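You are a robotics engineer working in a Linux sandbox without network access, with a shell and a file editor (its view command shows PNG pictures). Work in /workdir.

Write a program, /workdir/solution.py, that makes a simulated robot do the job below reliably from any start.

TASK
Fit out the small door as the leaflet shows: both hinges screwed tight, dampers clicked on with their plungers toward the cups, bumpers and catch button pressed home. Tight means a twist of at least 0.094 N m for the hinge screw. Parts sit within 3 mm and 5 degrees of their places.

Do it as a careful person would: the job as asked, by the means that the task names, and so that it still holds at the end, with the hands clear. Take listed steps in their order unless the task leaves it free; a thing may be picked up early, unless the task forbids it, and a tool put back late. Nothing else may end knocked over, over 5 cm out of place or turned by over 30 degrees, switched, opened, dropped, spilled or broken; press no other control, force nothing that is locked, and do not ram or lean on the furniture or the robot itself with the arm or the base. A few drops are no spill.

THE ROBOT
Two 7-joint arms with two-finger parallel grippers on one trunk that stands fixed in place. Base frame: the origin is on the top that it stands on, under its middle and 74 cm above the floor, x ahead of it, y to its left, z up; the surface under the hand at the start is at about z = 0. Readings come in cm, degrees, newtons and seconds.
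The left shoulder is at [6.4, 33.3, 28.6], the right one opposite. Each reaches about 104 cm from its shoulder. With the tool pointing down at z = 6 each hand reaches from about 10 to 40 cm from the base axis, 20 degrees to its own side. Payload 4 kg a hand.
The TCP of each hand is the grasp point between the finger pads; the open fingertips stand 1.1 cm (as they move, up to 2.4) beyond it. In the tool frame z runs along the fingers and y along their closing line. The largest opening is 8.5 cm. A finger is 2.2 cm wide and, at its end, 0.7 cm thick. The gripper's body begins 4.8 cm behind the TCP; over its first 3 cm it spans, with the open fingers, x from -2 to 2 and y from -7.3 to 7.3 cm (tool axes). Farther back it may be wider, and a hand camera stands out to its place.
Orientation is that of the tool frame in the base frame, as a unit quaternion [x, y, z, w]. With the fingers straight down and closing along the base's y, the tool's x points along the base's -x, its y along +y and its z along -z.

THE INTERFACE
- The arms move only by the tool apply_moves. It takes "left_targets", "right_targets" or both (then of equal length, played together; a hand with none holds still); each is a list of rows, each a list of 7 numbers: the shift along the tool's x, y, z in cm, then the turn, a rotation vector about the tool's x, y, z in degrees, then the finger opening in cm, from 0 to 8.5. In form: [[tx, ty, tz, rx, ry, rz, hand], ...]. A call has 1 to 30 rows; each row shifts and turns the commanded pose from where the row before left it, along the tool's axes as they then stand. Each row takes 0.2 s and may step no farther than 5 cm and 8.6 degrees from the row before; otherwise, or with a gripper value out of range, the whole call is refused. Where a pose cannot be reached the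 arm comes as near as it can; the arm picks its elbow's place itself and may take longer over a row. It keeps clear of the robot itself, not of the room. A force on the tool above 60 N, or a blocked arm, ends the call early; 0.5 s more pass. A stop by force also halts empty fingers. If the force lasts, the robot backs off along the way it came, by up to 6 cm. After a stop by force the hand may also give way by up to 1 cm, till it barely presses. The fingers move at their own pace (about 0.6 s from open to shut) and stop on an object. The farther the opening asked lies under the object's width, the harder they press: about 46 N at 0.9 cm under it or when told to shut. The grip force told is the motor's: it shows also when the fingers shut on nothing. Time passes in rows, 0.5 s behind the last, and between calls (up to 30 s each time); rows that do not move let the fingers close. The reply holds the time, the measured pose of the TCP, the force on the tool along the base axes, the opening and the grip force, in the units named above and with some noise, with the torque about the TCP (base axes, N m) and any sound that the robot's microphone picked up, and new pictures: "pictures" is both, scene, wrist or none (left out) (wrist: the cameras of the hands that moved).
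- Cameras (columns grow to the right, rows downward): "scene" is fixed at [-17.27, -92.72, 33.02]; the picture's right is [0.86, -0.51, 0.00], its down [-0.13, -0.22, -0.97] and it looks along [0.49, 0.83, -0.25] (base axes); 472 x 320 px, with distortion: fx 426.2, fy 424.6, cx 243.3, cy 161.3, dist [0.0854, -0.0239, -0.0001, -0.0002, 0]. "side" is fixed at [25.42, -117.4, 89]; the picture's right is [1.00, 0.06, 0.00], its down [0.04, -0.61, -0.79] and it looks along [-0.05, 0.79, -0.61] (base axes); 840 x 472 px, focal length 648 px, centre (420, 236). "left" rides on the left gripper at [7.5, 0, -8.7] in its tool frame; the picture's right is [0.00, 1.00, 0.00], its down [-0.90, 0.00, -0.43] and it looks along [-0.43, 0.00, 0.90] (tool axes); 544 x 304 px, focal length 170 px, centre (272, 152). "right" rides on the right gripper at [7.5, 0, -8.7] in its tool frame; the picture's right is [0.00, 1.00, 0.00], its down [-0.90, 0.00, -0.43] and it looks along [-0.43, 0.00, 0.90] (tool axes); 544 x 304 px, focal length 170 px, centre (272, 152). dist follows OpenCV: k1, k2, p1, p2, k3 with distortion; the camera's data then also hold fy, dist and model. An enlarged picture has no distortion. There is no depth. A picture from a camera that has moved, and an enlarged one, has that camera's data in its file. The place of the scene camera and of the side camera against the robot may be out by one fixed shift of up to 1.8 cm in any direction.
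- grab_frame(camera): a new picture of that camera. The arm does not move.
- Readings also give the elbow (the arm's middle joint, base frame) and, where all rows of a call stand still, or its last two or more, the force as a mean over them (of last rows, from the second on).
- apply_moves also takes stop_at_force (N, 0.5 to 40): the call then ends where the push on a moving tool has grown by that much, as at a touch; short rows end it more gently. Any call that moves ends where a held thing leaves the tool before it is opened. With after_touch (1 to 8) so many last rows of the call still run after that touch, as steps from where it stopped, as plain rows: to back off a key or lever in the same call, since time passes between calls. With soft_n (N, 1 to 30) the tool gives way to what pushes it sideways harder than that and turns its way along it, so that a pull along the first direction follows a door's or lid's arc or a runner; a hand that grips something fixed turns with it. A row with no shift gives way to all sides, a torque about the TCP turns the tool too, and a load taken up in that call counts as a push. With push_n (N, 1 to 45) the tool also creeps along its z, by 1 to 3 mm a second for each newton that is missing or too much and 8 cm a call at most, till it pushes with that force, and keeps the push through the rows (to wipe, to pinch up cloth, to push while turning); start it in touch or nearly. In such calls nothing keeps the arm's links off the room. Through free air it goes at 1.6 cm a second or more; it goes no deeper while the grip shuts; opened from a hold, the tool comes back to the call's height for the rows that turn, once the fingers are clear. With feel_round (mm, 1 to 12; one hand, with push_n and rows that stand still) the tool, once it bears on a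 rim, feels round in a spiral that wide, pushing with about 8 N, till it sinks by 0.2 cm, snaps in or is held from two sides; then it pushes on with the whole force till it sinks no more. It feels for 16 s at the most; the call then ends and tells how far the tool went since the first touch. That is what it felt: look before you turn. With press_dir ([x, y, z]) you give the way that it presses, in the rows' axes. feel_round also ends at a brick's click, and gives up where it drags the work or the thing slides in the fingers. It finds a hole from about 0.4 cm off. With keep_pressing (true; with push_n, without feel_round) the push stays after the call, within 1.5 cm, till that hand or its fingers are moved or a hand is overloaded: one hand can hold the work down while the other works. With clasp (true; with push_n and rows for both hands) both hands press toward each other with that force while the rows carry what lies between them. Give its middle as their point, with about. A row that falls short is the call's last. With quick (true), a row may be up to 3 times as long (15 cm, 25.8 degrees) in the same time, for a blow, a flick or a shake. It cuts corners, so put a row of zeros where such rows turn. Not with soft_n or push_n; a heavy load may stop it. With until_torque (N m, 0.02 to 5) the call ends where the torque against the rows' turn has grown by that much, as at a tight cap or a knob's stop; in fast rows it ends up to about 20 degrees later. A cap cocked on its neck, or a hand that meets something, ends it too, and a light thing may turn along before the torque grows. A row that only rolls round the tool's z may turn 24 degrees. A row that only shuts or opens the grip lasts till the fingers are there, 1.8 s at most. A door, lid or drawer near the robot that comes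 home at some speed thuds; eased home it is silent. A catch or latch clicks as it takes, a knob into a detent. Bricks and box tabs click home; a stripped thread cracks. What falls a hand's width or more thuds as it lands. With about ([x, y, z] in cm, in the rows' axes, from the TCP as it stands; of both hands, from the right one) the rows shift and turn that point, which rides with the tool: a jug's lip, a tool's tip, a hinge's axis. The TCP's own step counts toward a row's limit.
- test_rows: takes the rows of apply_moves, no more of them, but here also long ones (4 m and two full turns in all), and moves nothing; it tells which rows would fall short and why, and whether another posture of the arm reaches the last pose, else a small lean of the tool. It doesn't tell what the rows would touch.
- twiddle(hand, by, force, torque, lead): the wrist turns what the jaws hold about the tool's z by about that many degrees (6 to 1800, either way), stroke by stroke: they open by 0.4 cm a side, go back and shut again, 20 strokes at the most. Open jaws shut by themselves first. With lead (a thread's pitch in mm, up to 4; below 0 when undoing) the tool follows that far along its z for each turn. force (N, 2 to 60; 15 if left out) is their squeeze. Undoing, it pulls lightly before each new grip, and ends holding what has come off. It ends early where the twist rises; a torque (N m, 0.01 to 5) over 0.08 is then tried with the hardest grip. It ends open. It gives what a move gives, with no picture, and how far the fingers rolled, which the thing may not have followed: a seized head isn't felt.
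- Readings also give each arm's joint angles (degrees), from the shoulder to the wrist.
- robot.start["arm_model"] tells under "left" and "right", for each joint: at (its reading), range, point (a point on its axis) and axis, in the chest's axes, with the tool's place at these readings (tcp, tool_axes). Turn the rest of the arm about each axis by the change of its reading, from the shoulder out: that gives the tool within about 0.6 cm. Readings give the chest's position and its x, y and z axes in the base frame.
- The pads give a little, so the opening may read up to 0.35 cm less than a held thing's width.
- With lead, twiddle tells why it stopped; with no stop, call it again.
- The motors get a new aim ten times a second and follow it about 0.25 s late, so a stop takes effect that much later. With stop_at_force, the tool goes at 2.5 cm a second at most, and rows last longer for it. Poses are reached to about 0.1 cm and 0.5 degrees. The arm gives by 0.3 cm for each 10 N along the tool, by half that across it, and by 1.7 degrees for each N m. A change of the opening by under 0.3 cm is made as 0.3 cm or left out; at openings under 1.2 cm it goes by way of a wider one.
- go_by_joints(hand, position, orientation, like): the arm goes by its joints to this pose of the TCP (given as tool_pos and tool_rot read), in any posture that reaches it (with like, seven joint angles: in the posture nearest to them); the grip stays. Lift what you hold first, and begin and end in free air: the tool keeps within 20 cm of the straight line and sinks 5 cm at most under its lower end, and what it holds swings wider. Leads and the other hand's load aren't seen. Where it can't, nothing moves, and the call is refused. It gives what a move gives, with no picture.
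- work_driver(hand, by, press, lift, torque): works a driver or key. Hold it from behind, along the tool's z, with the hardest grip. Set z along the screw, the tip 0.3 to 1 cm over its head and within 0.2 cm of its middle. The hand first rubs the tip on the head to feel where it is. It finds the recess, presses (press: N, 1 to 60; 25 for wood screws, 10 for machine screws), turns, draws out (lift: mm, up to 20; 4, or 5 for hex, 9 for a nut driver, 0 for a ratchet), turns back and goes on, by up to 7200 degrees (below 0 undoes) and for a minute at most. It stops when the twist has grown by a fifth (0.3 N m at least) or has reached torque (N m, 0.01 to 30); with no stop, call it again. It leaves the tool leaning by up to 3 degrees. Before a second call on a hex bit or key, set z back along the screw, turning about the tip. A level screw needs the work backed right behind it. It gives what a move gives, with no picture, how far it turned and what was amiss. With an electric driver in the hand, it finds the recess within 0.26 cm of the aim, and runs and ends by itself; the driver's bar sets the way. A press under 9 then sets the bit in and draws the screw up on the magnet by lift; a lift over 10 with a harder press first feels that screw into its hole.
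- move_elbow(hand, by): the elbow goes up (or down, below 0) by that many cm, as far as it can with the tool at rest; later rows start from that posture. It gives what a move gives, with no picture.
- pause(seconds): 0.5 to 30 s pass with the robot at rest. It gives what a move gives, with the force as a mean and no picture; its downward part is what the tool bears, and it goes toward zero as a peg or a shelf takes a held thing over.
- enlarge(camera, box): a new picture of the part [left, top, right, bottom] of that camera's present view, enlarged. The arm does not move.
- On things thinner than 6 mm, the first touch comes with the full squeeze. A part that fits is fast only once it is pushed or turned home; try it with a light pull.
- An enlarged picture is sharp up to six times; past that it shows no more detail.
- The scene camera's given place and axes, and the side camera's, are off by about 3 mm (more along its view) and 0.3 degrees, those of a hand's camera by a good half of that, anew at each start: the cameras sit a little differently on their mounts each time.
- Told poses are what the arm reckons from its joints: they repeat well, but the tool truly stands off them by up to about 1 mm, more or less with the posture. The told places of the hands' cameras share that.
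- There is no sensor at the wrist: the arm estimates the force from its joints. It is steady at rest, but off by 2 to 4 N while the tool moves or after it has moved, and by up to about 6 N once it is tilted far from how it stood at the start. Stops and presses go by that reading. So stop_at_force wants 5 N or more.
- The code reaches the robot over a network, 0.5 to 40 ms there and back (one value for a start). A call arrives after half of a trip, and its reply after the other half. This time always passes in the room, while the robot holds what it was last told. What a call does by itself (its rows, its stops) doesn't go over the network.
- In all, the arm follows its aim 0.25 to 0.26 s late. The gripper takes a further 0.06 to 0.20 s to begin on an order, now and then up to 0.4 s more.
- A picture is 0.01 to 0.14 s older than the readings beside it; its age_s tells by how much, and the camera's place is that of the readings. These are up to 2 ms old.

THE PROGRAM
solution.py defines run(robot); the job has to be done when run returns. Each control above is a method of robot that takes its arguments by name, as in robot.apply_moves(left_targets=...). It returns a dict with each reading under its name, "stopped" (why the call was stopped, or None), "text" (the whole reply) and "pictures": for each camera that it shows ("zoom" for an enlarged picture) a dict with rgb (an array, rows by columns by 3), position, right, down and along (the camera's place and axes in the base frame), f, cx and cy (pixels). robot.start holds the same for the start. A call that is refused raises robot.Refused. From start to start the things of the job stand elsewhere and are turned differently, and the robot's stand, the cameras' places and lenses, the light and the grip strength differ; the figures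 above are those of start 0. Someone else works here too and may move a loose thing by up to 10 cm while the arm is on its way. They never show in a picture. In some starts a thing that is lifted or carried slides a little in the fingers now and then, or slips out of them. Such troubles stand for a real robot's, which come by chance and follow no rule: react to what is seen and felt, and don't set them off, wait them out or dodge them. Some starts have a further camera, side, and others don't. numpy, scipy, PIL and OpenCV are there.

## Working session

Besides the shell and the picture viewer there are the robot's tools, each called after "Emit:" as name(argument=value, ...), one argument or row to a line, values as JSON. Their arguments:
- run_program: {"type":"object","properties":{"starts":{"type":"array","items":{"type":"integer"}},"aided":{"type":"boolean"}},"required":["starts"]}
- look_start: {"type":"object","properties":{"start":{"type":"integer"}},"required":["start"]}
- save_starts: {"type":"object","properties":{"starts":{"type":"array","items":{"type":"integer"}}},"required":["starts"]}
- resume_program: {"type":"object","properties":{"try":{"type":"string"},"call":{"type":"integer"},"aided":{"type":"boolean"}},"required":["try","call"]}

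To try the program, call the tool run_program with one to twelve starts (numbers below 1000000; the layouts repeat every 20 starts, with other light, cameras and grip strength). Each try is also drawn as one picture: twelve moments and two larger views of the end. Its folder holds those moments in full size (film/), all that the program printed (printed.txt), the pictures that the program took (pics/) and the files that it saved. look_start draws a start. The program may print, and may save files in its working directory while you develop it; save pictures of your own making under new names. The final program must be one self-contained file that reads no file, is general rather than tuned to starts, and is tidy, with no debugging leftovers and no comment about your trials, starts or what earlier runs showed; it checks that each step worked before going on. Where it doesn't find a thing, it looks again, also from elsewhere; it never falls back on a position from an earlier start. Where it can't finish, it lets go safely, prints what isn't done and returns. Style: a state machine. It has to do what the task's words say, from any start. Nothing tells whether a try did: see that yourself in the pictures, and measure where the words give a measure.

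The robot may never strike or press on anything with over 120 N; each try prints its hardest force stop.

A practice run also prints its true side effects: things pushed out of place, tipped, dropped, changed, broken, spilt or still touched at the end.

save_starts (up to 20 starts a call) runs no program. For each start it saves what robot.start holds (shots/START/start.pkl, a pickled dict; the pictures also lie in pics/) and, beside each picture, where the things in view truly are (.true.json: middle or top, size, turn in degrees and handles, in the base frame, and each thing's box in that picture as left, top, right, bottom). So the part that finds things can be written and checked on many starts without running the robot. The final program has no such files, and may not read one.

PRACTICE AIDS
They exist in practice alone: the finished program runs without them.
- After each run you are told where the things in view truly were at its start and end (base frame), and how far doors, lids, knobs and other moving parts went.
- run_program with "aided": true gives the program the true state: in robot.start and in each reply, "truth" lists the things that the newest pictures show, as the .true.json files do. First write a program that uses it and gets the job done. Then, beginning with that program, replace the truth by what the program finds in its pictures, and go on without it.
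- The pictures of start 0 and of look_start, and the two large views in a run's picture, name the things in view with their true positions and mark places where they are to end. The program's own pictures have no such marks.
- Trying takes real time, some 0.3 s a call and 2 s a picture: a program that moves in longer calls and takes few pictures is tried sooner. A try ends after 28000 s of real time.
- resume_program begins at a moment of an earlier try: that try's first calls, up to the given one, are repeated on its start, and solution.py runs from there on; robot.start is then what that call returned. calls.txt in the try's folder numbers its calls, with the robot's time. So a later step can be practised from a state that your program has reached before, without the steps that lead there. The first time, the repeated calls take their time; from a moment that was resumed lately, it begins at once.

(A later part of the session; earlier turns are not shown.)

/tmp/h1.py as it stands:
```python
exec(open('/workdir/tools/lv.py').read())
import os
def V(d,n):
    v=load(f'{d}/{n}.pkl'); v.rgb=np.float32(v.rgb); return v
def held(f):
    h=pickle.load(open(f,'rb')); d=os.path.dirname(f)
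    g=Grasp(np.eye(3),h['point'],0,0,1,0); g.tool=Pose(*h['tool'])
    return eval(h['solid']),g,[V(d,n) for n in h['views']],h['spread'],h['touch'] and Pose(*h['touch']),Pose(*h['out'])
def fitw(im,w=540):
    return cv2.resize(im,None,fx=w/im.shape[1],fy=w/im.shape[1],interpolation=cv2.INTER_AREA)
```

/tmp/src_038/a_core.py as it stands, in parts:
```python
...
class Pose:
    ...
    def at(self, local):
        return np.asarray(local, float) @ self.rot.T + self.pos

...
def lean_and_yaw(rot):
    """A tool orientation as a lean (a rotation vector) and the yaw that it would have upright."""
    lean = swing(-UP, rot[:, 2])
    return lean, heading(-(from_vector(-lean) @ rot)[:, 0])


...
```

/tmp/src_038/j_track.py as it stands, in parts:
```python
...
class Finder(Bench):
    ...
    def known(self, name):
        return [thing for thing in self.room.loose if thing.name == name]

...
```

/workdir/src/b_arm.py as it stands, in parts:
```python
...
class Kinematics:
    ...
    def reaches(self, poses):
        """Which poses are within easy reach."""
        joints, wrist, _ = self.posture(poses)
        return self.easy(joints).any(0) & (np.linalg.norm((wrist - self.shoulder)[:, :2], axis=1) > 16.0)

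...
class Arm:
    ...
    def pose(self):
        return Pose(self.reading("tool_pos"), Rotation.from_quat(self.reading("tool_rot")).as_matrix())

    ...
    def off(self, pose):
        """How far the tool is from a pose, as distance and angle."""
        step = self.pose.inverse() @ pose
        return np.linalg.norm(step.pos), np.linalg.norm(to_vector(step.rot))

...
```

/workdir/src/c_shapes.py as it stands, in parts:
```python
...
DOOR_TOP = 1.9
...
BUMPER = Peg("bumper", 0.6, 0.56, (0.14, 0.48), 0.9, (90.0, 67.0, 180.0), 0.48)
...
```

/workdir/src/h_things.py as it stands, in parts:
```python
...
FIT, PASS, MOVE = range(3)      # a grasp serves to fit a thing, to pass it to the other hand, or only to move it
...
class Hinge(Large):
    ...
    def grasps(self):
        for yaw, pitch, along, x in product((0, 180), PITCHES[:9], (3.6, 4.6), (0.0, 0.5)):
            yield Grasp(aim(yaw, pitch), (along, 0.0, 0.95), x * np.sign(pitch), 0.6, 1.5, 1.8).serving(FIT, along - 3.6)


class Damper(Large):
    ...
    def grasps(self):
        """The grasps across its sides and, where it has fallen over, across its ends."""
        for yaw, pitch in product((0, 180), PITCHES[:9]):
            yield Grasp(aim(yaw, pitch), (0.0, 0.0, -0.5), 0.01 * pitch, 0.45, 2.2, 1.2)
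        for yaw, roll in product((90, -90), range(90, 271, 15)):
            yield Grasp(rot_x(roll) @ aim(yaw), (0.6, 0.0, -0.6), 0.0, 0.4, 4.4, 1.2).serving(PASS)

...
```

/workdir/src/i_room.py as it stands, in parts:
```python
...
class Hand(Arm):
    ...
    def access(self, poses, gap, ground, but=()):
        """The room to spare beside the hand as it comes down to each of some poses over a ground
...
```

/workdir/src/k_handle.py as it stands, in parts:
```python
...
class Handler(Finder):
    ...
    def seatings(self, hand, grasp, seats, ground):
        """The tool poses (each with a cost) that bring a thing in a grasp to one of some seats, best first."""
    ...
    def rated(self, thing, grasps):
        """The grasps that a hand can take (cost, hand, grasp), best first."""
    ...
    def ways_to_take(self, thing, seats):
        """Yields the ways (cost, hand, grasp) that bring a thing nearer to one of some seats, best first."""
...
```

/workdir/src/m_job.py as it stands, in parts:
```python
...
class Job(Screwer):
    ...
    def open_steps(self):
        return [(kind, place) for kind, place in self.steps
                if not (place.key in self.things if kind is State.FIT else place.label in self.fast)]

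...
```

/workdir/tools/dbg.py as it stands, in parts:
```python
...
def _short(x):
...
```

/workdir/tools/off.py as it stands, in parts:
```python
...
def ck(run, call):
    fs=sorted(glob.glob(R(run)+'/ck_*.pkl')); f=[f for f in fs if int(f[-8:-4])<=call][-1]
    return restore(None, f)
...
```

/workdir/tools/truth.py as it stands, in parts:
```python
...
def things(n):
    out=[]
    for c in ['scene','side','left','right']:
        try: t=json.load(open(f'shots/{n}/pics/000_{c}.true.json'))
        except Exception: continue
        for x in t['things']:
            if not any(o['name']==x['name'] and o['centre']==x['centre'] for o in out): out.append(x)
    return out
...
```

```bash
cd /workdir && cat src/i_room.py && cat tools/off.py | head -50
```

```text
# ----------------------------------------------------------------------------- keeping clear

TABLE = Solid([(span(150.0), span(150.0), (-10.0, 0.0))], step=100.0)
UNKNOWN = Solid([((12.0, 80.0), span(80.0), (0.0, 27.0))], step=100.0)
COLUMN = Solid([(span(4.8), span(2.0), (0.0, 33.0)), (span(2.0), span(4.8), (0.0, 33.0))], step=100.0)
POLE = Solid([(span(4.5), span(4.5), (0.0, 90.0)), (span(6.6), span(6.6), (0.0, 6.0))], step=100.0)
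DRIVER_ZONE = Solid([(span(2.15), span(2.15), (-13.4, 0.0)), (span(3.8), span(0.5), (-12.3, -11.3)),
                     (span(1.0), span(1.0), (-15.6, -13.4))], step=100.0)
HAND_DRIVER_ZONE = Solid([(span(1.8), span(1.8), (-12.6, 0.2))], step=100.0)
DRIVER_IN_HAND = Solid([(span(2.1), span(2.1), (-13.4, 0.0)), (span(4.3), span(0.6), (-12.5, -11.0)),
                        (span(0.9), span(0.9), (-17.0, -13.4)), (span(0.3), span(0.3), (-DRIVER_LENGTH, -17.0))], step=100.0)
WRIST = Solid([(span(a * radius), span(b * radius), zs) for radius, zs in ((4.1, (-10.5, -7.0)), (4.6, (-35.0, -10.5)))
               for a, b in ((1.0, 0.41), (0.41, 1.0), (0.74, 0.74))]
              + [((3.8, 10.4), span(2.2), (-12.5, -8.1)), ((4.6, 7.5), span(4.6), (-21.0, -14.0))], step=100.0)
TOUCHING = -0.12          # the room to spare where a pad just touches something


def boxes_of(bodies):
    """The middles, axes and half sizes of the boxes round the blocks of some bodies."""
    return (np.vstack([body.pose.at(body.solid.middles) for body in bodies]),
            np.vstack([[body.pose.rot] * len(body.solid.middles) for body in bodies]),
            np.vstack([body.solid.halves for body in bodies]))


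def limbs(starts, ends, radius):
    """Boxes round the links of an arm."""
    along = unit(ends - starts)
    side = unit(np.cross(along, (0.01, 0.0, 1.0)))
    halves = np.full(starts.shape, radius)
    halves[:, 0] += np.linalg.norm(ends - starts, axis=1) / 2
    return (starts + ends) / 2, np.stack([along, side, np.cross(along, side)], axis=2), halves


def gaps(ours, theirs, enough):
    """For each of our boxes, the gap to the nearest of theirs, exact only where it is less than enough."""
    offset = theirs[0][None] - ours[0][:, None]
    outside = np.abs(np.einsum("nmi,mij->nmj", offset, theirs[1])) - theirs[2]
    near, other = np.nonzero(outside.max(2) - np.linalg.norm(ours[2], axis=1)[:, None] < enough)
    a, b = ours[1][near].transpose(0, 2, 1), theirs[1][other].transpose(0, 2, 1)
    axes = np.concatenate([a, b, unit(np.cross(a[:, :, None], b[:, None] + 1e-4).reshape(-1, 9, 3))], axis=1)
    apart = (np.abs(axes @ offset[near, other, :, None]) - np.abs(axes @ ours[1][near]) @ ours[2][near, :, None]
             - np.abs(axes @ theirs[1][other]) @ theirs[2][other, :, None])
    least = np.full(len(ours[0]), float(enough))
    np.minimum.at(least, near, apart.max(axis=(1, 2), initial=-np.inf))
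    return least


class Room:
    """What is known of the things on the table."""

    def __init__(self, shoulders):
        self.fixed = [Body(TABLE, Pose(np.zeros(3))), Body(POLE, Pose(np.zeros(3)))]
        self.fixed += [Body(COLUMN, Pose(np.r_[at[:2], 0.0], rot_z(yaw))) for at in shoulders for yaw in (0, 45)]
        self.things = {}
        self.loose = []

    def named(self, *beginnings):
        return [body for name, body in self.things.items() if name.startswith(beginnings)]

    @property
    def grounds(self):
        return self.named("door", "screw board", "hinge board")

    @property
    def fittings(self):
        """All but the grounds and the loose things."""
        return self.fixed[1:] + [body for body in self.things.values() if body not in self.grounds]

    def forget(self, thing):
        self.loose[:] = [other for other in self.loose if other is not thing]
        for name in [name for name, other in self.things.items() if other is thing]:
            del self.things[name]

    def bodies(self, but=()):
        return [body for body in self.fixed + list(self.things.values()) + self.loose if body not in but]

    def up_to(self, height):
        """The table and the grounds that are no higher than some height."""
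        return [body for body in self.fixed[:1] + self.grounds if body.pose.pos[2] < height + 0.1]


def hover(pose):
    """Where the tool waits, and looks, before it comes down to a pose."""
    return pose.backed(2.0).raised(1.3)


class Hand(Arm):
    """An arm that plans its ways round the things in the room, and uses its camera."""

    def __init__(self, robot, name):
        super().__init__(robot, name)
        self.eye = Eye(self)
        self.room = self.other = self.held = self.grasp = None
        self.trail = []       # the poses that it last came by
        self.side = np.sign(self.kin.shoulder[1])
        self.home = Pose([26.0, 56.0 * self.side, 33.0], aim(180.0 + 45.0 * self.side))
        self.hub = Pose([32.0, 14.0 * self.side, 36.0], aim(180.0))

    @property
    def load(self):
        """What the hand holds, in the tool frame."""
        return self.held and Body(self.held.whole, self.grasp.tool.inverse())

    def check_load(self):
        if self.held and self.gap < max(0.2, self.grasp.width - 0.8):
            thing, self.held, self.grasp = self.held, None, None
            raise Lost(thing, self.pose.pos, "slipped out of the fingers")

    def outline(self, poses, gap, load):
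        """The boxes round the hand, its load and its forearm at some poses, and the gap each should keep."""
        pos, rot = np.array([pose.pos for pose in poses]), np.array([pose.rot for pose in poses])
        own = [Body(fingers(round(gap, 1)), Pose(np.zeros(3))), Body(WRIST, Pose(np.zeros(3)))]
        middles, axes, halves = boxes_of(own + ([load] if load else []))
        _, wrist, elbow = self.kin.posture(poses)
        hand = (pos[:, None] + middles @ rot.transpose(0, 2, 1), rot[:, None] @ axes, np.tile(halves, (len(pos), 1, 1)))
        boxes = [np.concatenate([part, limb[:, None]], axis=1) for part, limb in zip(hand, limbs(wrist, elbow, 4.6))]
        margins = np.r_[0.02 + 0.035 * np.abs(2.4 - middles[:, 2]), 1.5]
        return [part.reshape(-1, *part.shape[2:]) for part in boxes], margins

    def spare(self, poses, gap=None, load=None, but=(), alone=False):
        """How much room the hand has to spare at each of some poses, up to 2 cm; if alone,
        once the other hand is parked."""
        other = self.other
        elbow = other.kin.posture([other.home])[2] if alone else other.reading("elbow")[None]
        things = [boxes_of(self.room.bodies(but)), limbs(other.kin.shoulder[None], elbow, 5.0),
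                  other.outline([other.home if alone else other.goal], other.gap, other.load)[0]]
        boxes, margins = self.outline(poses, self.opening if gap is None else gap, load)
        least = gaps(boxes, [np.concatenate(column) for column in zip(*things)], 4.0)
        return np.minimum((least.reshape(len(poses), -1) - margins).min(1), 2.0)

    def access(self, poses, gap, ground, but=()):
        """The room to spare beside the hand as it comes down to each of some poses over a ground
        of some height; -1 where it can't."""
        spare = np.full(len(poses), -1.0)
        fine = np.nonzero(self.kin.reaches(poses) & self.kin.reaches([hover(pose) for pose in poses]))[0]
        if len(fine):
            fine = fine[self.spare([poses[k].raised(0.2) for k in fine], gap, None, but, True) > TOUCHING]
        if len(fine):
            path = [step for k in fine for step in (poses[k], poses[k].raised(1.0), hover(poses[k]))]
            spare[fine] = self.spare(path, gap, None, [*but, *self.room.up_to(ground)], True).reshape(-1, 3).min(1)
        return spare

    def allowed(self, poses):
        """Whether the robot would let the hand take some poses; near an arm's foot it is asked."""
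        for pose in poses:
            if any(np.linalg.norm((pose.pos - column.pose.pos)[:2]) < 13.0 for column in self.room.fixed[2:]):
                verdict = self.rehearse([pose])
                if "robot's body" in verdict and "no clear posture" in verdict:
                    return False
        return True

    def view_cost(self, pose, points):
        """How badly the camera sees some points from a tool pose."""
        eye = pose.at(CAMERA.pos)
        hidden = np.any([body.hides(eye, points) for body in self.room.fittings + self.room.grounds], axis=0).mean()
        return 6.0 * hidden + 0.06 * max(0.0, np.linalg.norm(swing(UP, eye - points.mean(0))) - 30.0)

    def strain(self, poses):
        """How near to their limits some poses take the joints; 100 where they are out of easy reach."""
        joints = self.kin.posture(poses)[0]
        strain = np.sum((joints[..., 3:] / (141.0, 163.0, 110.0, 163.0)) ** 4, axis=-1) + [[0.0], [0.5]]
        return np.where(self.kin.reaches(poses), np.where(self.kin.easy(joints), strain, 100.0).min(0), 100.0)

    def effort(self, a, b):
        return np.linalg.norm(b.pos - a.pos) / 4.0 + np.linalg.norm(to_vector(b.rot @ a.rot.T)) / 8.0

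    def leg(self, a, b, joints, flipped, spares, loose):
        """The poses from a to b (none where both are high enough to go by the joints) and the joints
        at the end; None where the way is barred. It needs some room to spare at each end, and
        unless loose, the elbow has to stay up."""
        long_load = self.load is not None and self.load.solid is DRIVER_IN_HAND
        if min(a.pos[2], b.pos[2]) > 29.0 and not long_load:
            postures = self.kin.posture([b])[0][:, 0][::-1 if flipped else 1]
            easy = postures[self.kin.easy(postures)]
            if self.kin.reaches([b])[0] and (easy[0, 5] * joints[5] > 0.0 or min(a.pos[2], b.pos[2]) > 35.0):
                return [], easy[0]
        leg = None if flipped else self.kin.lead(joints, a, b, loose)
        if leg is None or (abs(leg[1][2]) > max(40.0, abs(joints[2]) + 10.0) and not (long_load or loose)):
            return None
        close = [pose for p, q in zip([a] + leg[0], leg[0]) for pose in between(p, q, 0, 2.0, 4.0)]
        away = np.linalg.norm([[pose.pos - end.pos for end in (a, b)] for pose in close], axis=2)
        wanted = np.where(away < 9.0, spares, np.maximum(spares, 0.3)).min(1)
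        return leg if np.all(self.spare(close, max(self.opening, self.gap), self.load) > wanted) else None

    def way_to(self, goal, loose):
        """The legs (poses, joints at the end, end) that lead to a goal through free air, or None."""
        nodes = [self.goal, goal, self.hub]
        for end in nodes[:2]:
            upright = aim(lean_and_yaw(end.rot)[1])
            nodes += [Pose(np.r_[end.pos[:2], height], upright) for height in (20.0, 31.0, 44.0)]
            nodes += [end.raised(5.0), end.raised(13.0), end.backed(9.0).raised(1.0),
                      end.raised(max(30.0 - end.pos[2], 2.0))]
        nodes += self.trail * loose + [end.raised(max(36.0 - end.pos[2], 3.0)) for end in nodes[:2]]
        wanted = np.full(len(nodes), 0.2 if loose else 0.8)
        wanted[:2] = np.minimum(self.spare(nodes[:2], max(self.opening, self.gap), self.load) - 0.15, wanted[:2])
        queue, done, count = [(0.0, 0, 0.0, 0, 0, [], self.joints)], set(), 0
        while queue and wanted[1] > TOUCHING - 0.3:
            _, _, cost, last, index, legs, joints = heapq.heappop(queue)
            if index in done:
                continue
            if index != last:
                leg = self.leg(nodes[last], nodes[index], joints, index == len(nodes) - 1, wanted[[last, index]], loose)
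                if leg is None or (index == 1 and not self.kin.comfortable(leg[1])):
                    continue
                legs, joints = legs + [(*leg, nodes[index])], leg[1]
            if index == 1:
                return legs
            done.add(index)
            for k in set(range(len(nodes))) - done:
                total, count = cost + 2.0 + self.effort(nodes[index], nodes[k]), count + 1
                heapq.heappush(queue, (total + self.effort(nodes[k], goal), count, total, index, k, legs, joints))
        return None

    def travel(self, goal, loose=False):
        """Goes to a goal; tells whether there was a way."""
        if self.effort(self.goal, goal) < 0.2:
            return self.line(goal)
        self.raise_elbow()
        legs = self.way_to(goal, loose)
        if legs:
            self.trail = (self.trail + [self.goal] + [end for _, _, end in legs[:-1]])[-5:]
        for by_rows, stage in groupby(legs or [], key=lambda leg: bool(leg[0])):
            stage = list(stage)
            poses = [pose for leg in stage for pose in leg[0]]
            if not by_rows:
                _, joints, end = stage[-1]
                arrived = self.swing_to(end, joints) or (
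                    self.swing_to(self.hub, self.kin.posture([self.hub])[0][0, 0]) and self.swing_to(end, joints))
                self.check_load()
                if not arrived:
                    return False
            elif "short" in self.rehearse(poses):
                return False
            elif not (self.fly(poses) or (self.off(poses[-1])[0] < 2.0 and self.line(poses[-1]))):
                self.check_load()
                raise Stuck(f"the {self.name} arm was held up on its way")
        return legs is not None

    def go(self, goal):
        if not (self.travel(goal) or self.travel(goal, True)):
            raise Stuck(f"the {self.name} arm finds no way")

    def move(self, goal, stride=0.5):
        """A short straight move close to things."""
        if not self.line(goal, stride, stop_at_force=12.0):
            raise Failed(f"the {self.name} hand met something")

    def park(self):
        if self.off(self.home)[0] > 2.0:
            self.go(self.home)

    def stations(self, point, distance, lean=0.0, unlike=None):
        """Poses to see a point from, best first. The line of sight should lean so much from
        the vertical, and differ from that of an earlier view."""
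        poses = [Eye.station(point, distance + more, aim(yaw, pitch), above) for yaw in range(0, 360, 30)
                 for pitch, above in ((0, 22), (0, 5), (-20, 22), (-45, 22), (20, 22), (20, 5)) for more in (0, 7, 16)]
        poses = [pose for pose, fine in zip(poses, self.kin.reaches(poses)) if fine]
        poses = [pose for pose, spare in zip(poses, self.spare(poses) if poses else ()) if spare > 1.0]
        around = point + np.vstack([ring(0.0, 0.0, 0.0, 0.7, 6)[0], 0.5 * UP])
        hiders = self.room.fittings + self.room.grounds
        options = []
        for pose, strain in zip(poses, self.strain(poses) if poses else ()):
            eye = pose.at(CAMERA.pos)
            line = unit(eye - point)
            cost = 3.0 * strain + 0.5 * self.effort(self.goal, pose) + 0.4 * abs(np.degrees(np.arccos(line[2])) - lean)
            cost += 0.9 * (np.linalg.norm(eye - point) - distance) + 1.5 * max(0.0, 10.0 - pose.pos[0])
            cost += 8.0 * np.any([body.hides(eye, around) for body in hiders], axis=0).sum()
            if unlike is not None:
                cost += 0.8 * max(0.0, 50.0 - np.linalg.norm(swing(line, unit(unlike.camera.pos - point))))
            options.append((cost, pose))
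        return [pose for cost, pose in sorted(options, key=lambda option: option[0]) if cost < 60.0]

    def look(self, points, margin=0.0, density=0.0):
        self.rest()
        return self.eye.look(points, margin, density)

    def peek(self, pose, points, heights):
        """Goes to a place above a pose from where neither hand nor load hides some points."""
        poses = [pose.raised(height).shifted(aside * level(way)) for height in heights
                 for aside, way in [(0.0, 0), *product((1.2, 2.5, 4.0, 6.0), range(0, 360, 45))]]
        own = [Body(fingers(round(self.gap, 1)), Pose(np.zeros(3)))] + ([self.load] if self.held else [])
        costs = 3.0 * np.maximum(0.6 - self.spare(poses, self.gap, self.load), 0.0) + 9.0 * ~self.kin.reaches(poses)
        for k, station in enumerate(poses):
            hidden = [body.hides(CAMERA.pos, station.local(points)) for body in own]
            hidden += [body.hides(station.at(CAMERA.pos), points) for body in self.room.fittings]
            costs[k] += 6.0 * np.any(hidden, axis=0).mean() + 0.1 * np.linalg.norm(station.pos - pose.pos)
        if not any(self.travel(poses[k], loose) for loose in (False, True) for k in np.argsort(costs)[:6]):
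            raise Stuck(f"the {self.name} arm finds no place to look from")

    def look_at(self, point, distance, margin, lean=0.0, unlike=None, density=0.0):
        """Goes where a point can be seen well, and looks; None where there is no such place."""
        self.other.park()
        for station in self.stations(np.asarray(point, float), distance, lean, unlike)[:8]:
            if self.travel(station):
                return self.look(point, margin, density)
        return None
# offline: all sources + checkpoints + saved views
import glob, os, sys
os.makedirs('/tmp/offwork',exist_ok=True); os.chdir('/tmp/offwork')
exec(open('/tmp/h1.py').read().replace("exec(open('/workdir/tools/lv.py').read())", open('/workdir/tools/lv.py').read().replace('[a-h]_*.py','[a-z]_*.py')))
exec(open('/workdir/tools/dbg.py').read())
def log(*a):
    if VERBOSE[0]: print(*a)
VERBOSE=[False]
def R(run): return run if run.startswith('/') else glob.glob('/workdir/runs/'+run)[0]
def ck(run, call):
    fs=sorted(glob.glob(R(run)+'/ck_*.pkl')); f=[f for f in fs if int(f[-8:-4])<=call][-1]
    return restore(None, f)
def W(run, n):
    v=V(R(run), f'v{n:04d}'); v.name=f'v{n:04d}'; return v
fit_held=_fh
```

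```bash
cd /workdir && cat > /tmp/c1.py <<'EOF'
exec(open('/workdir/tools/off.py').read())
job=ck('043_start1008',1339)
place=[p for k,p in job.open_steps()][0]; print(place.label)
seats=job.seats(place); print(seats[0].pos)
for k,b in job.things.items(): print(k,_short(b.pose))
t=job.known('bumper')[0]
opts=job.rated(t,t.grasps())
for c,h,g in opts:
    if g.use==FIT:
        p=t.pose@g.tool
        poses=[s@g.tool for s in seats]
        print(round(c,1),h.name,_short(g),'rot22 %.2f'%g.tool.rot[2,2],'reach',h.kin.reaches(poses).sum(), 'spare',np.round(h.access(poses,g.opening,DOOR_TOP).max(),2), len(job.seatings(h,g,seats,DOOR_TOP)))
print([(round(c,1),h.name,_short(g)) for c,h,g in list(islice(job.ways_to_take(t,seats),3))])
EOF
python3 /tmp/c1.py
```

```text
bumper 2
[39.47 13.06  3.08]
door [29.05  1.47  1.9 ]y11.4t0.0
leaflet [51.   5.5  0. ]y2.0t35.5
hand driver [ 42.4 -28.8  19.6]y179.9t0.0
block [ 42.62 -24.34   7.  ]y179.9t0.0
hinge board [35.08 27.71  2.2 ]y8.1t0.0
screw board [ 26.22 -27.53   2.2 ]y-0.0t0.0
fitted hinge 1 [22.33 -8.16  2.15]y-78.2t0.0
fitted hinge 2 [38.95 -4.84  2.15]y-78.2t0.0
fitted screw 1 [19.98 -8.64  2.3 ]y-78.5t0.0
fitted screw 2 [24.68 -7.68  2.3 ]y-78.4t0.0
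fitted screw 3 [36.6  -5.34  2.3 ]y-78.0t0.0
fitted screw 4 [41.3  -4.35  2.3 ]y-78.2t0.0
driver [ 42.46 -20.22  22.6 ]y179.6t0.0
fitted damper 1 [ 23.33 -12.96   5.17]y101.8t0.0
fitted damper 2 [39.96 -9.63  5.17]y101.8t0.0
fitted bumper 1 [14.96  8.12  2.33]y11.4t0.0
[(np.float64(10.9), 'right', 'Mw1.2c0.0'), (np.float64(10.9), 'right', 'Mw1.2c0.0'), (np.float64(10.9), 'left', 'Mw1.2c0.0')]
```

```bash
cd /workdir && grep -h "> pick.*bumper\|> pick.*button" runs/043_*/log.txt | cut -c1-150 | grep -v "Mw1.2c0.0"; cat > /tmp/c1.py <<'EOF'
exec(open('/workdir/tools/off.py').read())
job=ck('043_start1008',1339)
t=job.known('bumper')[0]
print(BUMPER.__dict__.keys(), BUMPER.tip, BUMPER.head, BUMPER.radius, BUMPER.top)
for g in t.grasps():
    if g.use==FIT:
        p=t.pose@g.tool
        print(_short(g),'rot22 %.2f'%g.tool.rot[2,2], 'tips above ground %.2f'%(t.pose.at(g.tips)[:,2].min()-t.ground), lean_and_yaw(p.rot), [ (h.kin.reaches([p])[0], h.access([p],g.opening,t.ground,[t]).round(2)) for h in job.hands])
EOF
python3 /tmp/c1.py
```

```text
[1139 1280s]  > pick (right bumper0@[ 28.73 -27.45   2.68]y0.0t0.0 Fw1.2c0.0) lean [-10.   2.   0.] yaw -100 spare [1.39]
[1246 1374s]  > pick (right bumper90@[ 32.56 -28.57   0.6 ]y-84.7t90.0 Mw1.7c2.9) lean [ 0. -0.  0.] yaw -15 spare [0.36]
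[1286 1422s]  > pick (right bumper90@[33.01 -1.06  2.5 ]y-82.8t90.0 Pw0.5c-0.0) lean [ 0. -0.  0.] yaw -83 spare [2.]
[1410 1543s]  > pick (right catch button0@[ 28.78 -32.39   2.65]y-0.0t0.0 Fw1.8c0.3) lean [ 9.  5. -0.] yaw 120 spare [2.]
[1184 1354s]  > pick (right bumper0@[ 28.73 -27.42   2.68]y0.0t0.0 Fw1.2c0.0) lean [ 9.  5. -0.] yaw 120 spare [1.96]
[1268 1436s]  > pick (right bumper90@[ 32.93 -23.12   0.6 ]y-103.0t90.0 Mw1.7c2.7) lean [ 0. -0.  0.] yaw 0 spare [0.54]
[1308 1492s]  > pick (right bumper90@[31.42 -0.56  2.5 ]y-103.7t90.0 Pw0.5c-0.0) lean [ 0. -0.  0.] yaw -104 spare [2.]
[1417 1600s]  > pick (right catch button0@[ 28.84 -32.31   2.65]y-0.0t0.0 Fw1.8c0.3) lean [ 6.  8. -0.] yaw 140 spare [1.96]
[1125 1340s]  > pick (right bumper90@[ 28.18 -36.88   0.6 ]y-28.1t90.0 Mw1.6c3.1) lean [15. -0.  0.] yaw -90 spare [0.9]
[1155 1385s]  > pick (left bumper90@[ 28.06 -18.16   0.6 ]y166.6t90.0 Mw1.7c2.9) lean [10. -0.  0.] yaw -90 spare [0.34]
[1175 1432s]  > pick (right bumper90@[ 28.21 -17.51   0.6 ]y166.9t90.0 Mw1.7c3.4) lean [ 0.  8. -0.] yaw 90 spare [0.37]
[1212 1482s]  > pick (left bumper90@[29.39 -0.14  2.5 ]y167.9t90.0 Pw0.5c-0.0) lean [ 0. -0.  0.] yaw 168 spare [2.]
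[1301 1578s]  > pick (right bumper67@[ 28.22 -36.38   0.66]y-44.4t67.0 Mw1.6c5.3) lean [-0.  8.  0.] yaw 90 spare [0.11]
[2202 2480s]  > pick (left bumper0@[ 23.82 -17.44   2.68]y-0.0t0.0 Fw1.2c0.0) lean [ 0. -0.  0.] yaw 0 spare [1.72]
[2453 2681s]  > pick (left bumper0@[ 23.84 -22.42   2.68]y0.0t0.0 Fw1.2c0.0) lean [ 0. -0.  0.] yaw 0 spare [2.]
[2519 2743s]  > pick (left catch button0@[ 15.98 -12.76   2.65]y0.0t0.0 Fw1.8c0.0) lean [ 0. -0.  0.] yaw 20 spare [0.75]
[2536 2774s]  > pick (right catch button52@[ 15.86 -12.76   0.86]y-92.4t52.0 Fw1.8c1.0) lean [-10.   0.   0.] yaw -92 spare [0.75]
dict_keys(['name', 'radius', 'head', 'rests', 'stands', 'top', 'tip', 'length', 'solid', 'cap']) 1.1800000000000002 0.56 0.6 0.42000000000000004
Fw1.2c3.0 rot22 -0.80 tips above ground -0.53 (array([-18.26, -23.8 ,   0.  ]), 142.4948429006341) [(np.False_, array([-1.])), (np.True_, array([-1.]))]
Fw1.2c3.5 rot22 -0.89 tips above ground -0.78 (array([-24.35, -31.73,   0.  ]), 142.4948429006341) [(np.False_, array([-1.])), (np.True_, array([-1.]))]
Fw1.2c3.9 rot22 -0.96 tips above ground -0.69 (array([-30.44, -39.66,   0.  ]), 142.4948429006341) [(np.False_, array([-1.])), (np.True_, array([-1.]))]
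Fw1.2c4.1 rot22 -0.96 tips above ground -0.99 (array([-30.44, -39.66,   0.  ]), 142.4948429006341) [(np.False_, array([-1.])), (np.True_, array([-1.]))]
Fw1.2c4.2 rot22 -0.99 tips above ground -0.42 (array([-36.53, -47.6 ,   0.  ]), 142.4948429006341) [(np.False_, array([-1.])), (np.True_, array([-1.]))]
Fw1.2c4.5 rot22 -0.99 tips above ground -0.03 (array([-36.53, -47.6 ,   0.  ]), 142.4948429006341) [(np.False_, array([-1.])), (np.True_, array([-1.]))]
Fw1.2c4.5 rot22 -0.99 tips above ground -0.81 (array([-36.53, -47.6 ,   0.  ]), 142.4948429006341) [(np.False_, array([-1.])), (np.True_, array([-1.]))]
Fw1.2c4.7 rot22 -0.99 tips above ground -1.15 (array([-36.53, -47.6 ,   0.  ]), 142.4948429006341) [(np.False_, array([-1.])), (np.True_, array([-1.]))]
Fw1.2c0.9 rot22 -0.80 tips above ground -0.53 (array([-18.26, -23.8 ,   0.  ]), -37.50515709936595) [(np.False_, array([-1.])), (np.True_, array([-1.]))]
Fw1.2c0.7 rot22 -0.89 tips above ground -0.78 (array([-24.35, -31.73,   0.  ]), -37.50515709936596) [(np.False_, array([-1.])), (np.True_, array([-1.]))]
Fw1.2c0.4 rot22 -0.96 tips above ground -0.69 (array([-30.44, -39.66,   0.  ]), -37.50515709936595) [(np.False_, array([-1.])), (np.True_, array([-1.]))]
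Fw1.2c0.6 rot22 -0.96 tips above ground -0.99 (array([-30.44, -39.66,   0.  ]), -37.50515709936595) [(np.False_, array([-1.])), (np.True_, array([-1.]))]
```

```bash
cd /workdir && grep -n "class Peg" -A32 src/c_shapes.py | cut -c1-170; grep -n "TROUBLE" runs/043_start1013/log.txt; W=170 tools/lq 043_start1013 990 1200 | cut -c1-190 | head -50
```

```text
162:class Peg:
163-    """A screw, bumper or button. Its origin is the middle of its head, and its stem runs along -z.
164-    It lies at one of some tilts (rests), or stands in its board with the origin so high above it."""
165-
166-    def __init__(self, name, radius, head, crown, stem, rests, stands, recesses=()):
167-        self.name, self.radius, self.head, self.rests, self.stands = name, radius, head, rests, stands
168-        self.top, self.tip = head / 2 + crown[0], head / 2 + stem
169-        self.length = self.top + self.tip
170-        rounds = [(0.0, 0.0, -head / 2, radius, head / 2, radius), (0.0, 0.0, head / 2, radius, self.top, crown[1])]
171-        circles = [(0.0, 0.0, self.top, recess) for recess in recesses]
172-        shaft, collar = ((0.0, 0.0, -low, STEM / 2, -head / 2, STEM / 2) for low in (self.tip - CHAMFER, stands))
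173-        point = (0.0, 0.0, -self.tip, STEM / 2 - CHAMFER, CHAMFER - self.tip, STEM / 2)
174-        self.solid, self.cap = Solid((), [shaft, *rounds, point], circles, 0.1), Solid((), [collar, *rounds], circles, 0.1)
175-
176-    def lying(self, place, tilt, yaw):
177-        """Its pose on a surface: tilted from upright, with the stem toward yaw."""
178-        rot = rot_z(yaw) @ rot_y(-tilt)
179-        return Pose(place - UP * (self.solid.corners @ rot[2]).min(), rot)
180-
181-
182-SCREW = Peg("screw", 0.45, 0.3, (0.12, 0.37), 1.3, (80.0, 180.0), 0.67, [0.28])
183-BUMPER = Peg("bumper", 0.6, 0.56, (0.14, 0.48), 0.9, (90.0, 67.0, 180.0), 0.48)
184-BUTTON = Peg("catch button", 0.9, 0.5, (0.1, 0.8), 0.9, (52.0, 90.0, 180.0), 0.45)
185-PEGS = (SCREW, BUMPER, BUTTON)
54:[345 414s] TROUBLE the left arm finds no way
231:[1029 1142s] TROUBLE screw 2 is not tight
242:[1070 1171s] TROUBLE the screw is not to be felt in its hole
296:[1643 1846s] TROUBLE 1 of the parts (screw, bumper, catch button) not found
300:[1650 1858s] TROUBLE the bumper is not where it was
307:[1663 1877s] TROUBLE the screw is not where it was
319:[1695 1921s] TROUBLE the screw did not come between the fingers
331:[1724 1954s] TROUBLE the screw did not come between the fingers
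486:[2394 2632s] TROUBLE the bumper does not go in
524:[2524 2752s] TROUBLE the catch button is not where it was
fNone 993 stopped work_driver the twist has grown
996 STATE DRIVE screw 2
f0.02 1009 = tap_driver (screw 2 .) -> 0.02
1012 = find_bit (v1012 [ 0.01 0.09 19.71]) -> [-0.01 0.07 19.71]
1017 = fit_seated_hinge (v1017 [24.77 14.74 2.15]y173.2 ) -> ([24.76 14.72 2.15]y173.4 0.38)
1017 = fit_standing (. [24.49 12.33 3.35]y173.4 v1017) -> ([24.14 12.46 3.35]y173.4 0.15)
fNone 1026 stopped work_driver the bit has found no recess
1026 driver [23.99 12.2 21.89] F [ 1.7 -1.8 -2.8] gap 4.19 ['turned: 0.0', 'stopped: the bit has found no recess']
1029 TROUBLE screw 2 is not tight
1029 STATE DRIVE screw 2
f-0.01 1042 = tap_driver (screw 2 .) -> -0.01
1045 = find_bit (v1045 [-0.01 0.07 19.7 ]) -> [-0.03 0.09 19.7 ]
1050 = fit_seated_hinge (v1050 [24.76 14.72 2.15]y173.4 ) -> ([24.74 14.74 2.15]y173.6 0.38)
1050 = fit_standing (. [24.48 12.35 3.35]y173.6 v1050) -> ([24.23 12.35 3.35]y173.7 0.13)
1050 = fit_standing (. [24.48 12.35 3. ]y173.6 v1050) -> ([24.21 12.26 3. ]y173.7 0.12)
1050 = fit_standing (. [24.48 12.35 2.65]y173.6 v1050) -> ([24.17 12.16 2.65]y173.7 0.12)
1050 = fit_standing (. [24.48 12.35 2.3 ]y173.6 v1050) -> ([24.51 12.45 2.3 ]y173.7 0.03)
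fNone 1070 TROUBLE the screw is not to be felt in its hole
1070 STATE RETURN_DRIVER screw 2
fNone f0.02 1093 STATE SEEK screw 2
1098 = fit_seated_hinge (v1098 [24.74 14.74 2.15]y173.6 ) -> ([24.71 14.61 2.15]y173.8 0.41)
1098 = fit_standing (. [24.45 12.23 3.35]y173.8 v1098) -> ([24.49 12.51 3.35]y173.8 0.13)
1098 = dropped_in (screw 2) -> False
1109 = identify_small ([24.65 12.41 1.9 ] .) -> bumper90@[24.66 10.89 2.5 ]y145.7t90.0
none20.44,1.9 none12.78,1.9 none20.17,1.9 none2.32,1.9 none6.58,1.9 none8.08,1.9 none17.41,1.9 none5.12,1.9 none16.,1.9 
```

```bash
cd /workdir && W=170 tools/lg 043_start1013 300 900 | grep -n "STATE\|feel\|tug\|held\|TROUB\|sink" | sed -n 1,200p | cut -c1-185 | grep -B1 -A22 "STATE FIT screw 2" | head -60; cat /tmp/b4.py; python3 /tmp/b4.py 043_start1013:1017,1050,1098,1109
```

```text
31:[434 494s] feel left [ 18.45 -20.53 5.02] -> None | (1,3,-3;1) (-1,-2,-3;-0) (0,-2,-3;1) (0,0,-2;1)
34:[437 497s] STATE FIT screw 2
36:[456 514s] feel left [28.32 11.81 5.51] -> 0.00 | (4,-0,1;0) (2,1,4;2) (3,-0,20;4) (4,-1,35;9) (-4,1,9;2)
37:[461 517s] = held (v0461) shift [-0.02 0.03 -0.01] turn [-1.96 0.75 0.01] score 0.59
38:[471 525s] feel left [24.81 11.9 5.5 ] -> 0.20 | (-1,-3,2;1) (-1,-2,4;1) (0,-2,13;4) (0,-2,26;6) (-1,-1,-1;1)
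39:[480 532s] feel left [24.72 11.85 5.5 ] -> 0.22 | (-4,-2,-3;0) (-4,-3,5;1) (7,2,14;5) (7,2,28;10) (7,3,0;1)
40:[489 539s] feel left [24.9 11.94 5.5 ] -> None | (2,-4,7;2) (-5,4,4;1) (1,-1,5;2) (0,-1,9;2) (-1,-2,6;2)
41:[489 539s] = sink -> [24.9 11.94 5.5 ]y-62.4t177.9
42:[493 542s] feel left [24.9 11.94 5.65] -> None | (-1,-2,-6;2) (0,-2,-1;2) (-1,-3,1;1) (0,7,4;1)
43:[493 542s] = tug (left) -> False
44:[500 546s] feel left [24.9 11.94 5.5 ] -> None | (6,2,1;1) (-4,3,4;1) (5,1,0;3) (4,-2,0;0) (8,1,8;2)
45:[500 546s] = sink -> [24.9 11.94 5.5 ]y-62.4t177.9
46:[502 548s] feel left [24.86 12. 5.5 ] -> None | (11,-4,6;3)
47:[506 551s] feel left [24.86 12. 5.65] -> None | (-3,-7,-3;-0) (-3,-3,-10;-1) (-4,2,-10;-1) (-7,3,-9;0)
48:[506 551s] = tug (left) -> False
49:[512 555s] feel left [24.86 12. 5.5 ] -> None | (-3,6,1;2) (-6,-3,1;2) (-2,0,-3;0) (-3,-4,-2;1) (0,-4,4;4)
50:[512 555s] = sink -> [24.86 12. 5.5 ]y-62.4t177.9
51:[514 557s] feel left [24.77 11.95 5.5 ] -> None | (5,-1,4;4)
52:[518 559s] feel left [24.77 11.95 5.65] -> None | (-1,-0,-7;0) (-2,-0,-14;0) (-8,2,-7;0) (-9,5,-4;1)
53:[518 559s] = tug (left) -> False
54:[524 564s] feel left [24.77 11.95 5.5 ] -> None | (2,-0,-6;1) (-2,2,-2;1) (-2,-2,-2;0) (-0,-0,2;0) (-0,-5,3;3)
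55:[524 564s] = sink -> [24.77 11.95 5.5 ]y-62.4t177.9
56:[526 565s] feel left [24.95 12.04 5.5 ] -> None | (-2,-5,3;4)
57:[530 568s] feel left [24.95 12.04 5.65] -> None | (1,-4,-6;1) (4,-1,-3;1) (4,-1,-10;1) (6,-1,-10;0)
exec(open('/workdir/tools/off.py').read())
ims=[]
for a in sys.argv[1:]:
    run,ns=a.split(':')
    for n in ns.split(','):
        v=W(run,int(n)); ims.append(cv2.resize(np.clip(v.rgb,0,255).astype(np.uint8),None,fx=380/v.rgb.shape[0],fy=380/v.rgb.shape[0]))
cv2.imwrite('/workdir/view/a.png',np.hstack(ims)[...,::-1])
```

View /workdir/view/a.png

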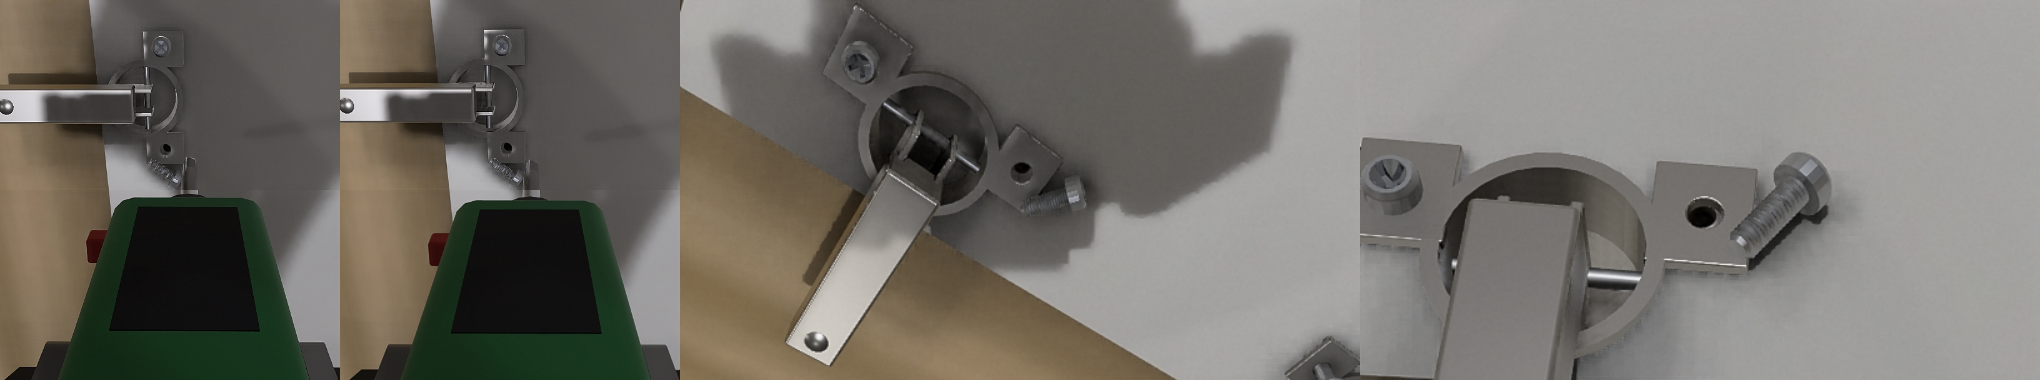

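```bash
cd /workdir && W=170 tools/lg 043_start1013 530 640 | cut -c1-170 | grep -v "= sink\|= tug" | head -24; echo; W=170 tools/lg 043_start1013 335 436 | cut -c1-170 | grep "feel\|held\|seated\|STATE\|TROU\|way"
```

```text
[530 568s] feel left [24.95 12.04 5.65] -> None | (1,-4,-6;1) (4,-1,-3;1) (4,-1,-10;1) (6,-1,-10;0)
[536 573s] feel left [24.95 12.04 5.5 ] -> None | (3,-0,1;1) (-9,2,2;-1) (0,1,-2;1) (1,-5,6;2) (1,-4,4;1)
[538 574s] feel left [24.85 11.9 5.5 ] -> None | (6,0,4;5)
[542 577s] feel left [24.85 11.9 5.65] -> None | (6,0,-7;2) (4,-1,-4;0) (-6,0,-0;3) (-4,1,-5;2)
[548 581s] feel left [24.85 11.9 5.5 ] -> None | (-3,1,-1;2) (-3,4,1;-0) (2,0,-0;1) (-1,0,-3;-0) (1,-1,4;1)
[550 583s] feel left [24.86 12.1 5.5 ] -> None | (5,-10,6;3)
[554 586s] feel left [24.86 12.1 5.65] -> None | (4,-6,-3;2) (5,-2,-12;2) (4,5,-4;2) (4,5,-11;2)
[560 590s] feel left [24.86 12.1 5.5 ] -> None | (-0,5,1;1) (-0,4,7;2) (-2,3,-1;2) (-1,3,5;2) (2,3,6;2)
[562 592s] feel left [24.94 11.94 5.5 ] -> None | (-2,2,3;5)
[566 595s] feel left [24.94 11.94 5.65] -> None | (-3,3,-7;2) (4,3,-6;1) (7,-3,-2;2) (5,-1,-11;2)
[573 600s] feel left [24.94 11.94 5.5 ] -> None | (-7,-9,-2;0) (-1,4,-5;-1) (3,-2,-7;1) (-1,2,-6;2) (-1,2,3;3)
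[575 601s] feel left [24.77 12.05 5.5 ] -> None | (3,-2,3;3)
[579 604s] feel left [24.77 12.05 5.65] -> None | (-2,3,-6;-0) (-9,3,-7;0) (-3,1,-13;0) (-3,-1,-11;1)
[585 608s] feel left [24.77 12.05 5.5 ] -> None | (1,-0,-5;1) (-1,1,-1;1) (-2,-2,0;-1) (-0,-0,-7;1) (-0,-0,3;3)
[586 610s] feel left [24.77 11.85 5.5 ] -> None | 
[590 612s] feel left [24.77 11.88 5.66] -> None | (-2,-1,-7;2) (-4,-4,-8;1) (5,-8,-3;1) (6,-10,1;1)
[597 617s] feel left [24.77 11.85 5.5 ] -> None | (1,-0,-0;1) (-1,2,1;0) (-2,1,2;-0) (3,8,1;-0) (2,8,2;2)
[599 619s] feel left [24.95 12.14 5.5 ] -> None | (-2,-4,3;0)
[603 622s] feel left [24.95 12.14 5.65] -> None | (-1,-3,-7;0) (1,-4,-6;0) (1,-1,-4;1) (3,-1,-1;2)
[610 627s] feel left [24.95 12.14 5.5 ] -> None | (2,4,-4;0) (-0,3,-5;2) (1,2,-2;2) (3,-4,8;4) (1,-4,2;2)
[612 629s] feel left [24.94 11.85 5.5 ] -> None | (-2,7,4;6)
[616 632s] feel left [24.94 11.85 5.65] -> 0.27 | (-3,4,-9;4) (-4,3,-14;2) (-3,0,-19;2) (-2,-5,-3;5)
[618 635s] STATE PICK screw 3
[620 635s] > pick (left screw80@[ 12.52 -28.02 0.48]y9.5t80.0 Mw0.9c0.3) lean [-3. 20. 0.] yaw -171 spare [0.73]

[340 410s] feel left [28.26 16.24 5.48] -> 0.01 | (3,7,5;1) (3,-2,3;-0) (2,1,7;2) (5,-3,21;7) (5,-1,9;1)
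[345 414s] = held (v0345) shift [-0.11 0.03 0. ] turn [ 3.12 1.17 -0. ] score 0.67
[345 414s] TROUBLE the left arm finds no way
[345 414s] STATE RETREAT screw 1
[348 423s] STATE FIT screw 1
[355 430s] = fit_seated_hinge (v0355 [24.86 14.37 2.15]y177.0t0.0 ) -> ([24.85 14.35 2.15]y177.6t0.0 0.39)
[365 438s] feel left [28.64 16.82 5.48] -> 0.01 | (-1,-6,-2;3) (2,-2,-1;3) (1,1,6;3) (1,1,21;7) (1,0,-2;1)
[370 442s] = held (v0370) shift [-0.01 -0. 0.01] turn [-0.48 -0.18 0.01] score 0.65
[379 450s] feel left [25.13 16.97 5.49] -> 0.20 | (1,-1,5;1) (-4,-1,6;-1) (-1,-4,11;1) (-1,-4,25;7) (-1,-4,-0;1)
[388 457s] feel left [25.03 16.99 5.49] -> 0.20 | (1,7,3;0) (2,-2,5;2) (4,-3,13;6) (4,-4,26;11) (3,-3,-0;3)
[397 464s] feel left [25.23 16.95 5.49] -> 0.21 | (2,0,1;0) (1,1,7;3) (0,0,14;5) (0,0,28;11) (-1,0,-1;3)
[406 470s] feel left [25.06 16.9 5.49] -> 0.20 | (-5,3,-4;3) (1,2,2;4) (-0,-5,13;5) (-0,-5,26;12) (-0,-6,-0;3)
[415 477s] feel left [25.2 17.04 5.49] -> None | (-6,-0,-0;-0) (2,-0,1;1) (-1,2,2;1) (-3,2,-1;-2) (-3,1,12;4)
[419 480s] feel left [25.2 17.04 5.64] -> 0.21 | (-3,1,-5;1) (1,3,-14;-2) (2,4,-21;-5) (2,4,-1;3)
[421 482s] STATE PICK screw 2
[434 494s] feel left [ 18.45 -20.53 5.02] -> None | (1,3,-3;1) (-1,-2,-3;-0) (0,-2,-3;1) (0,0,-2;1)
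```

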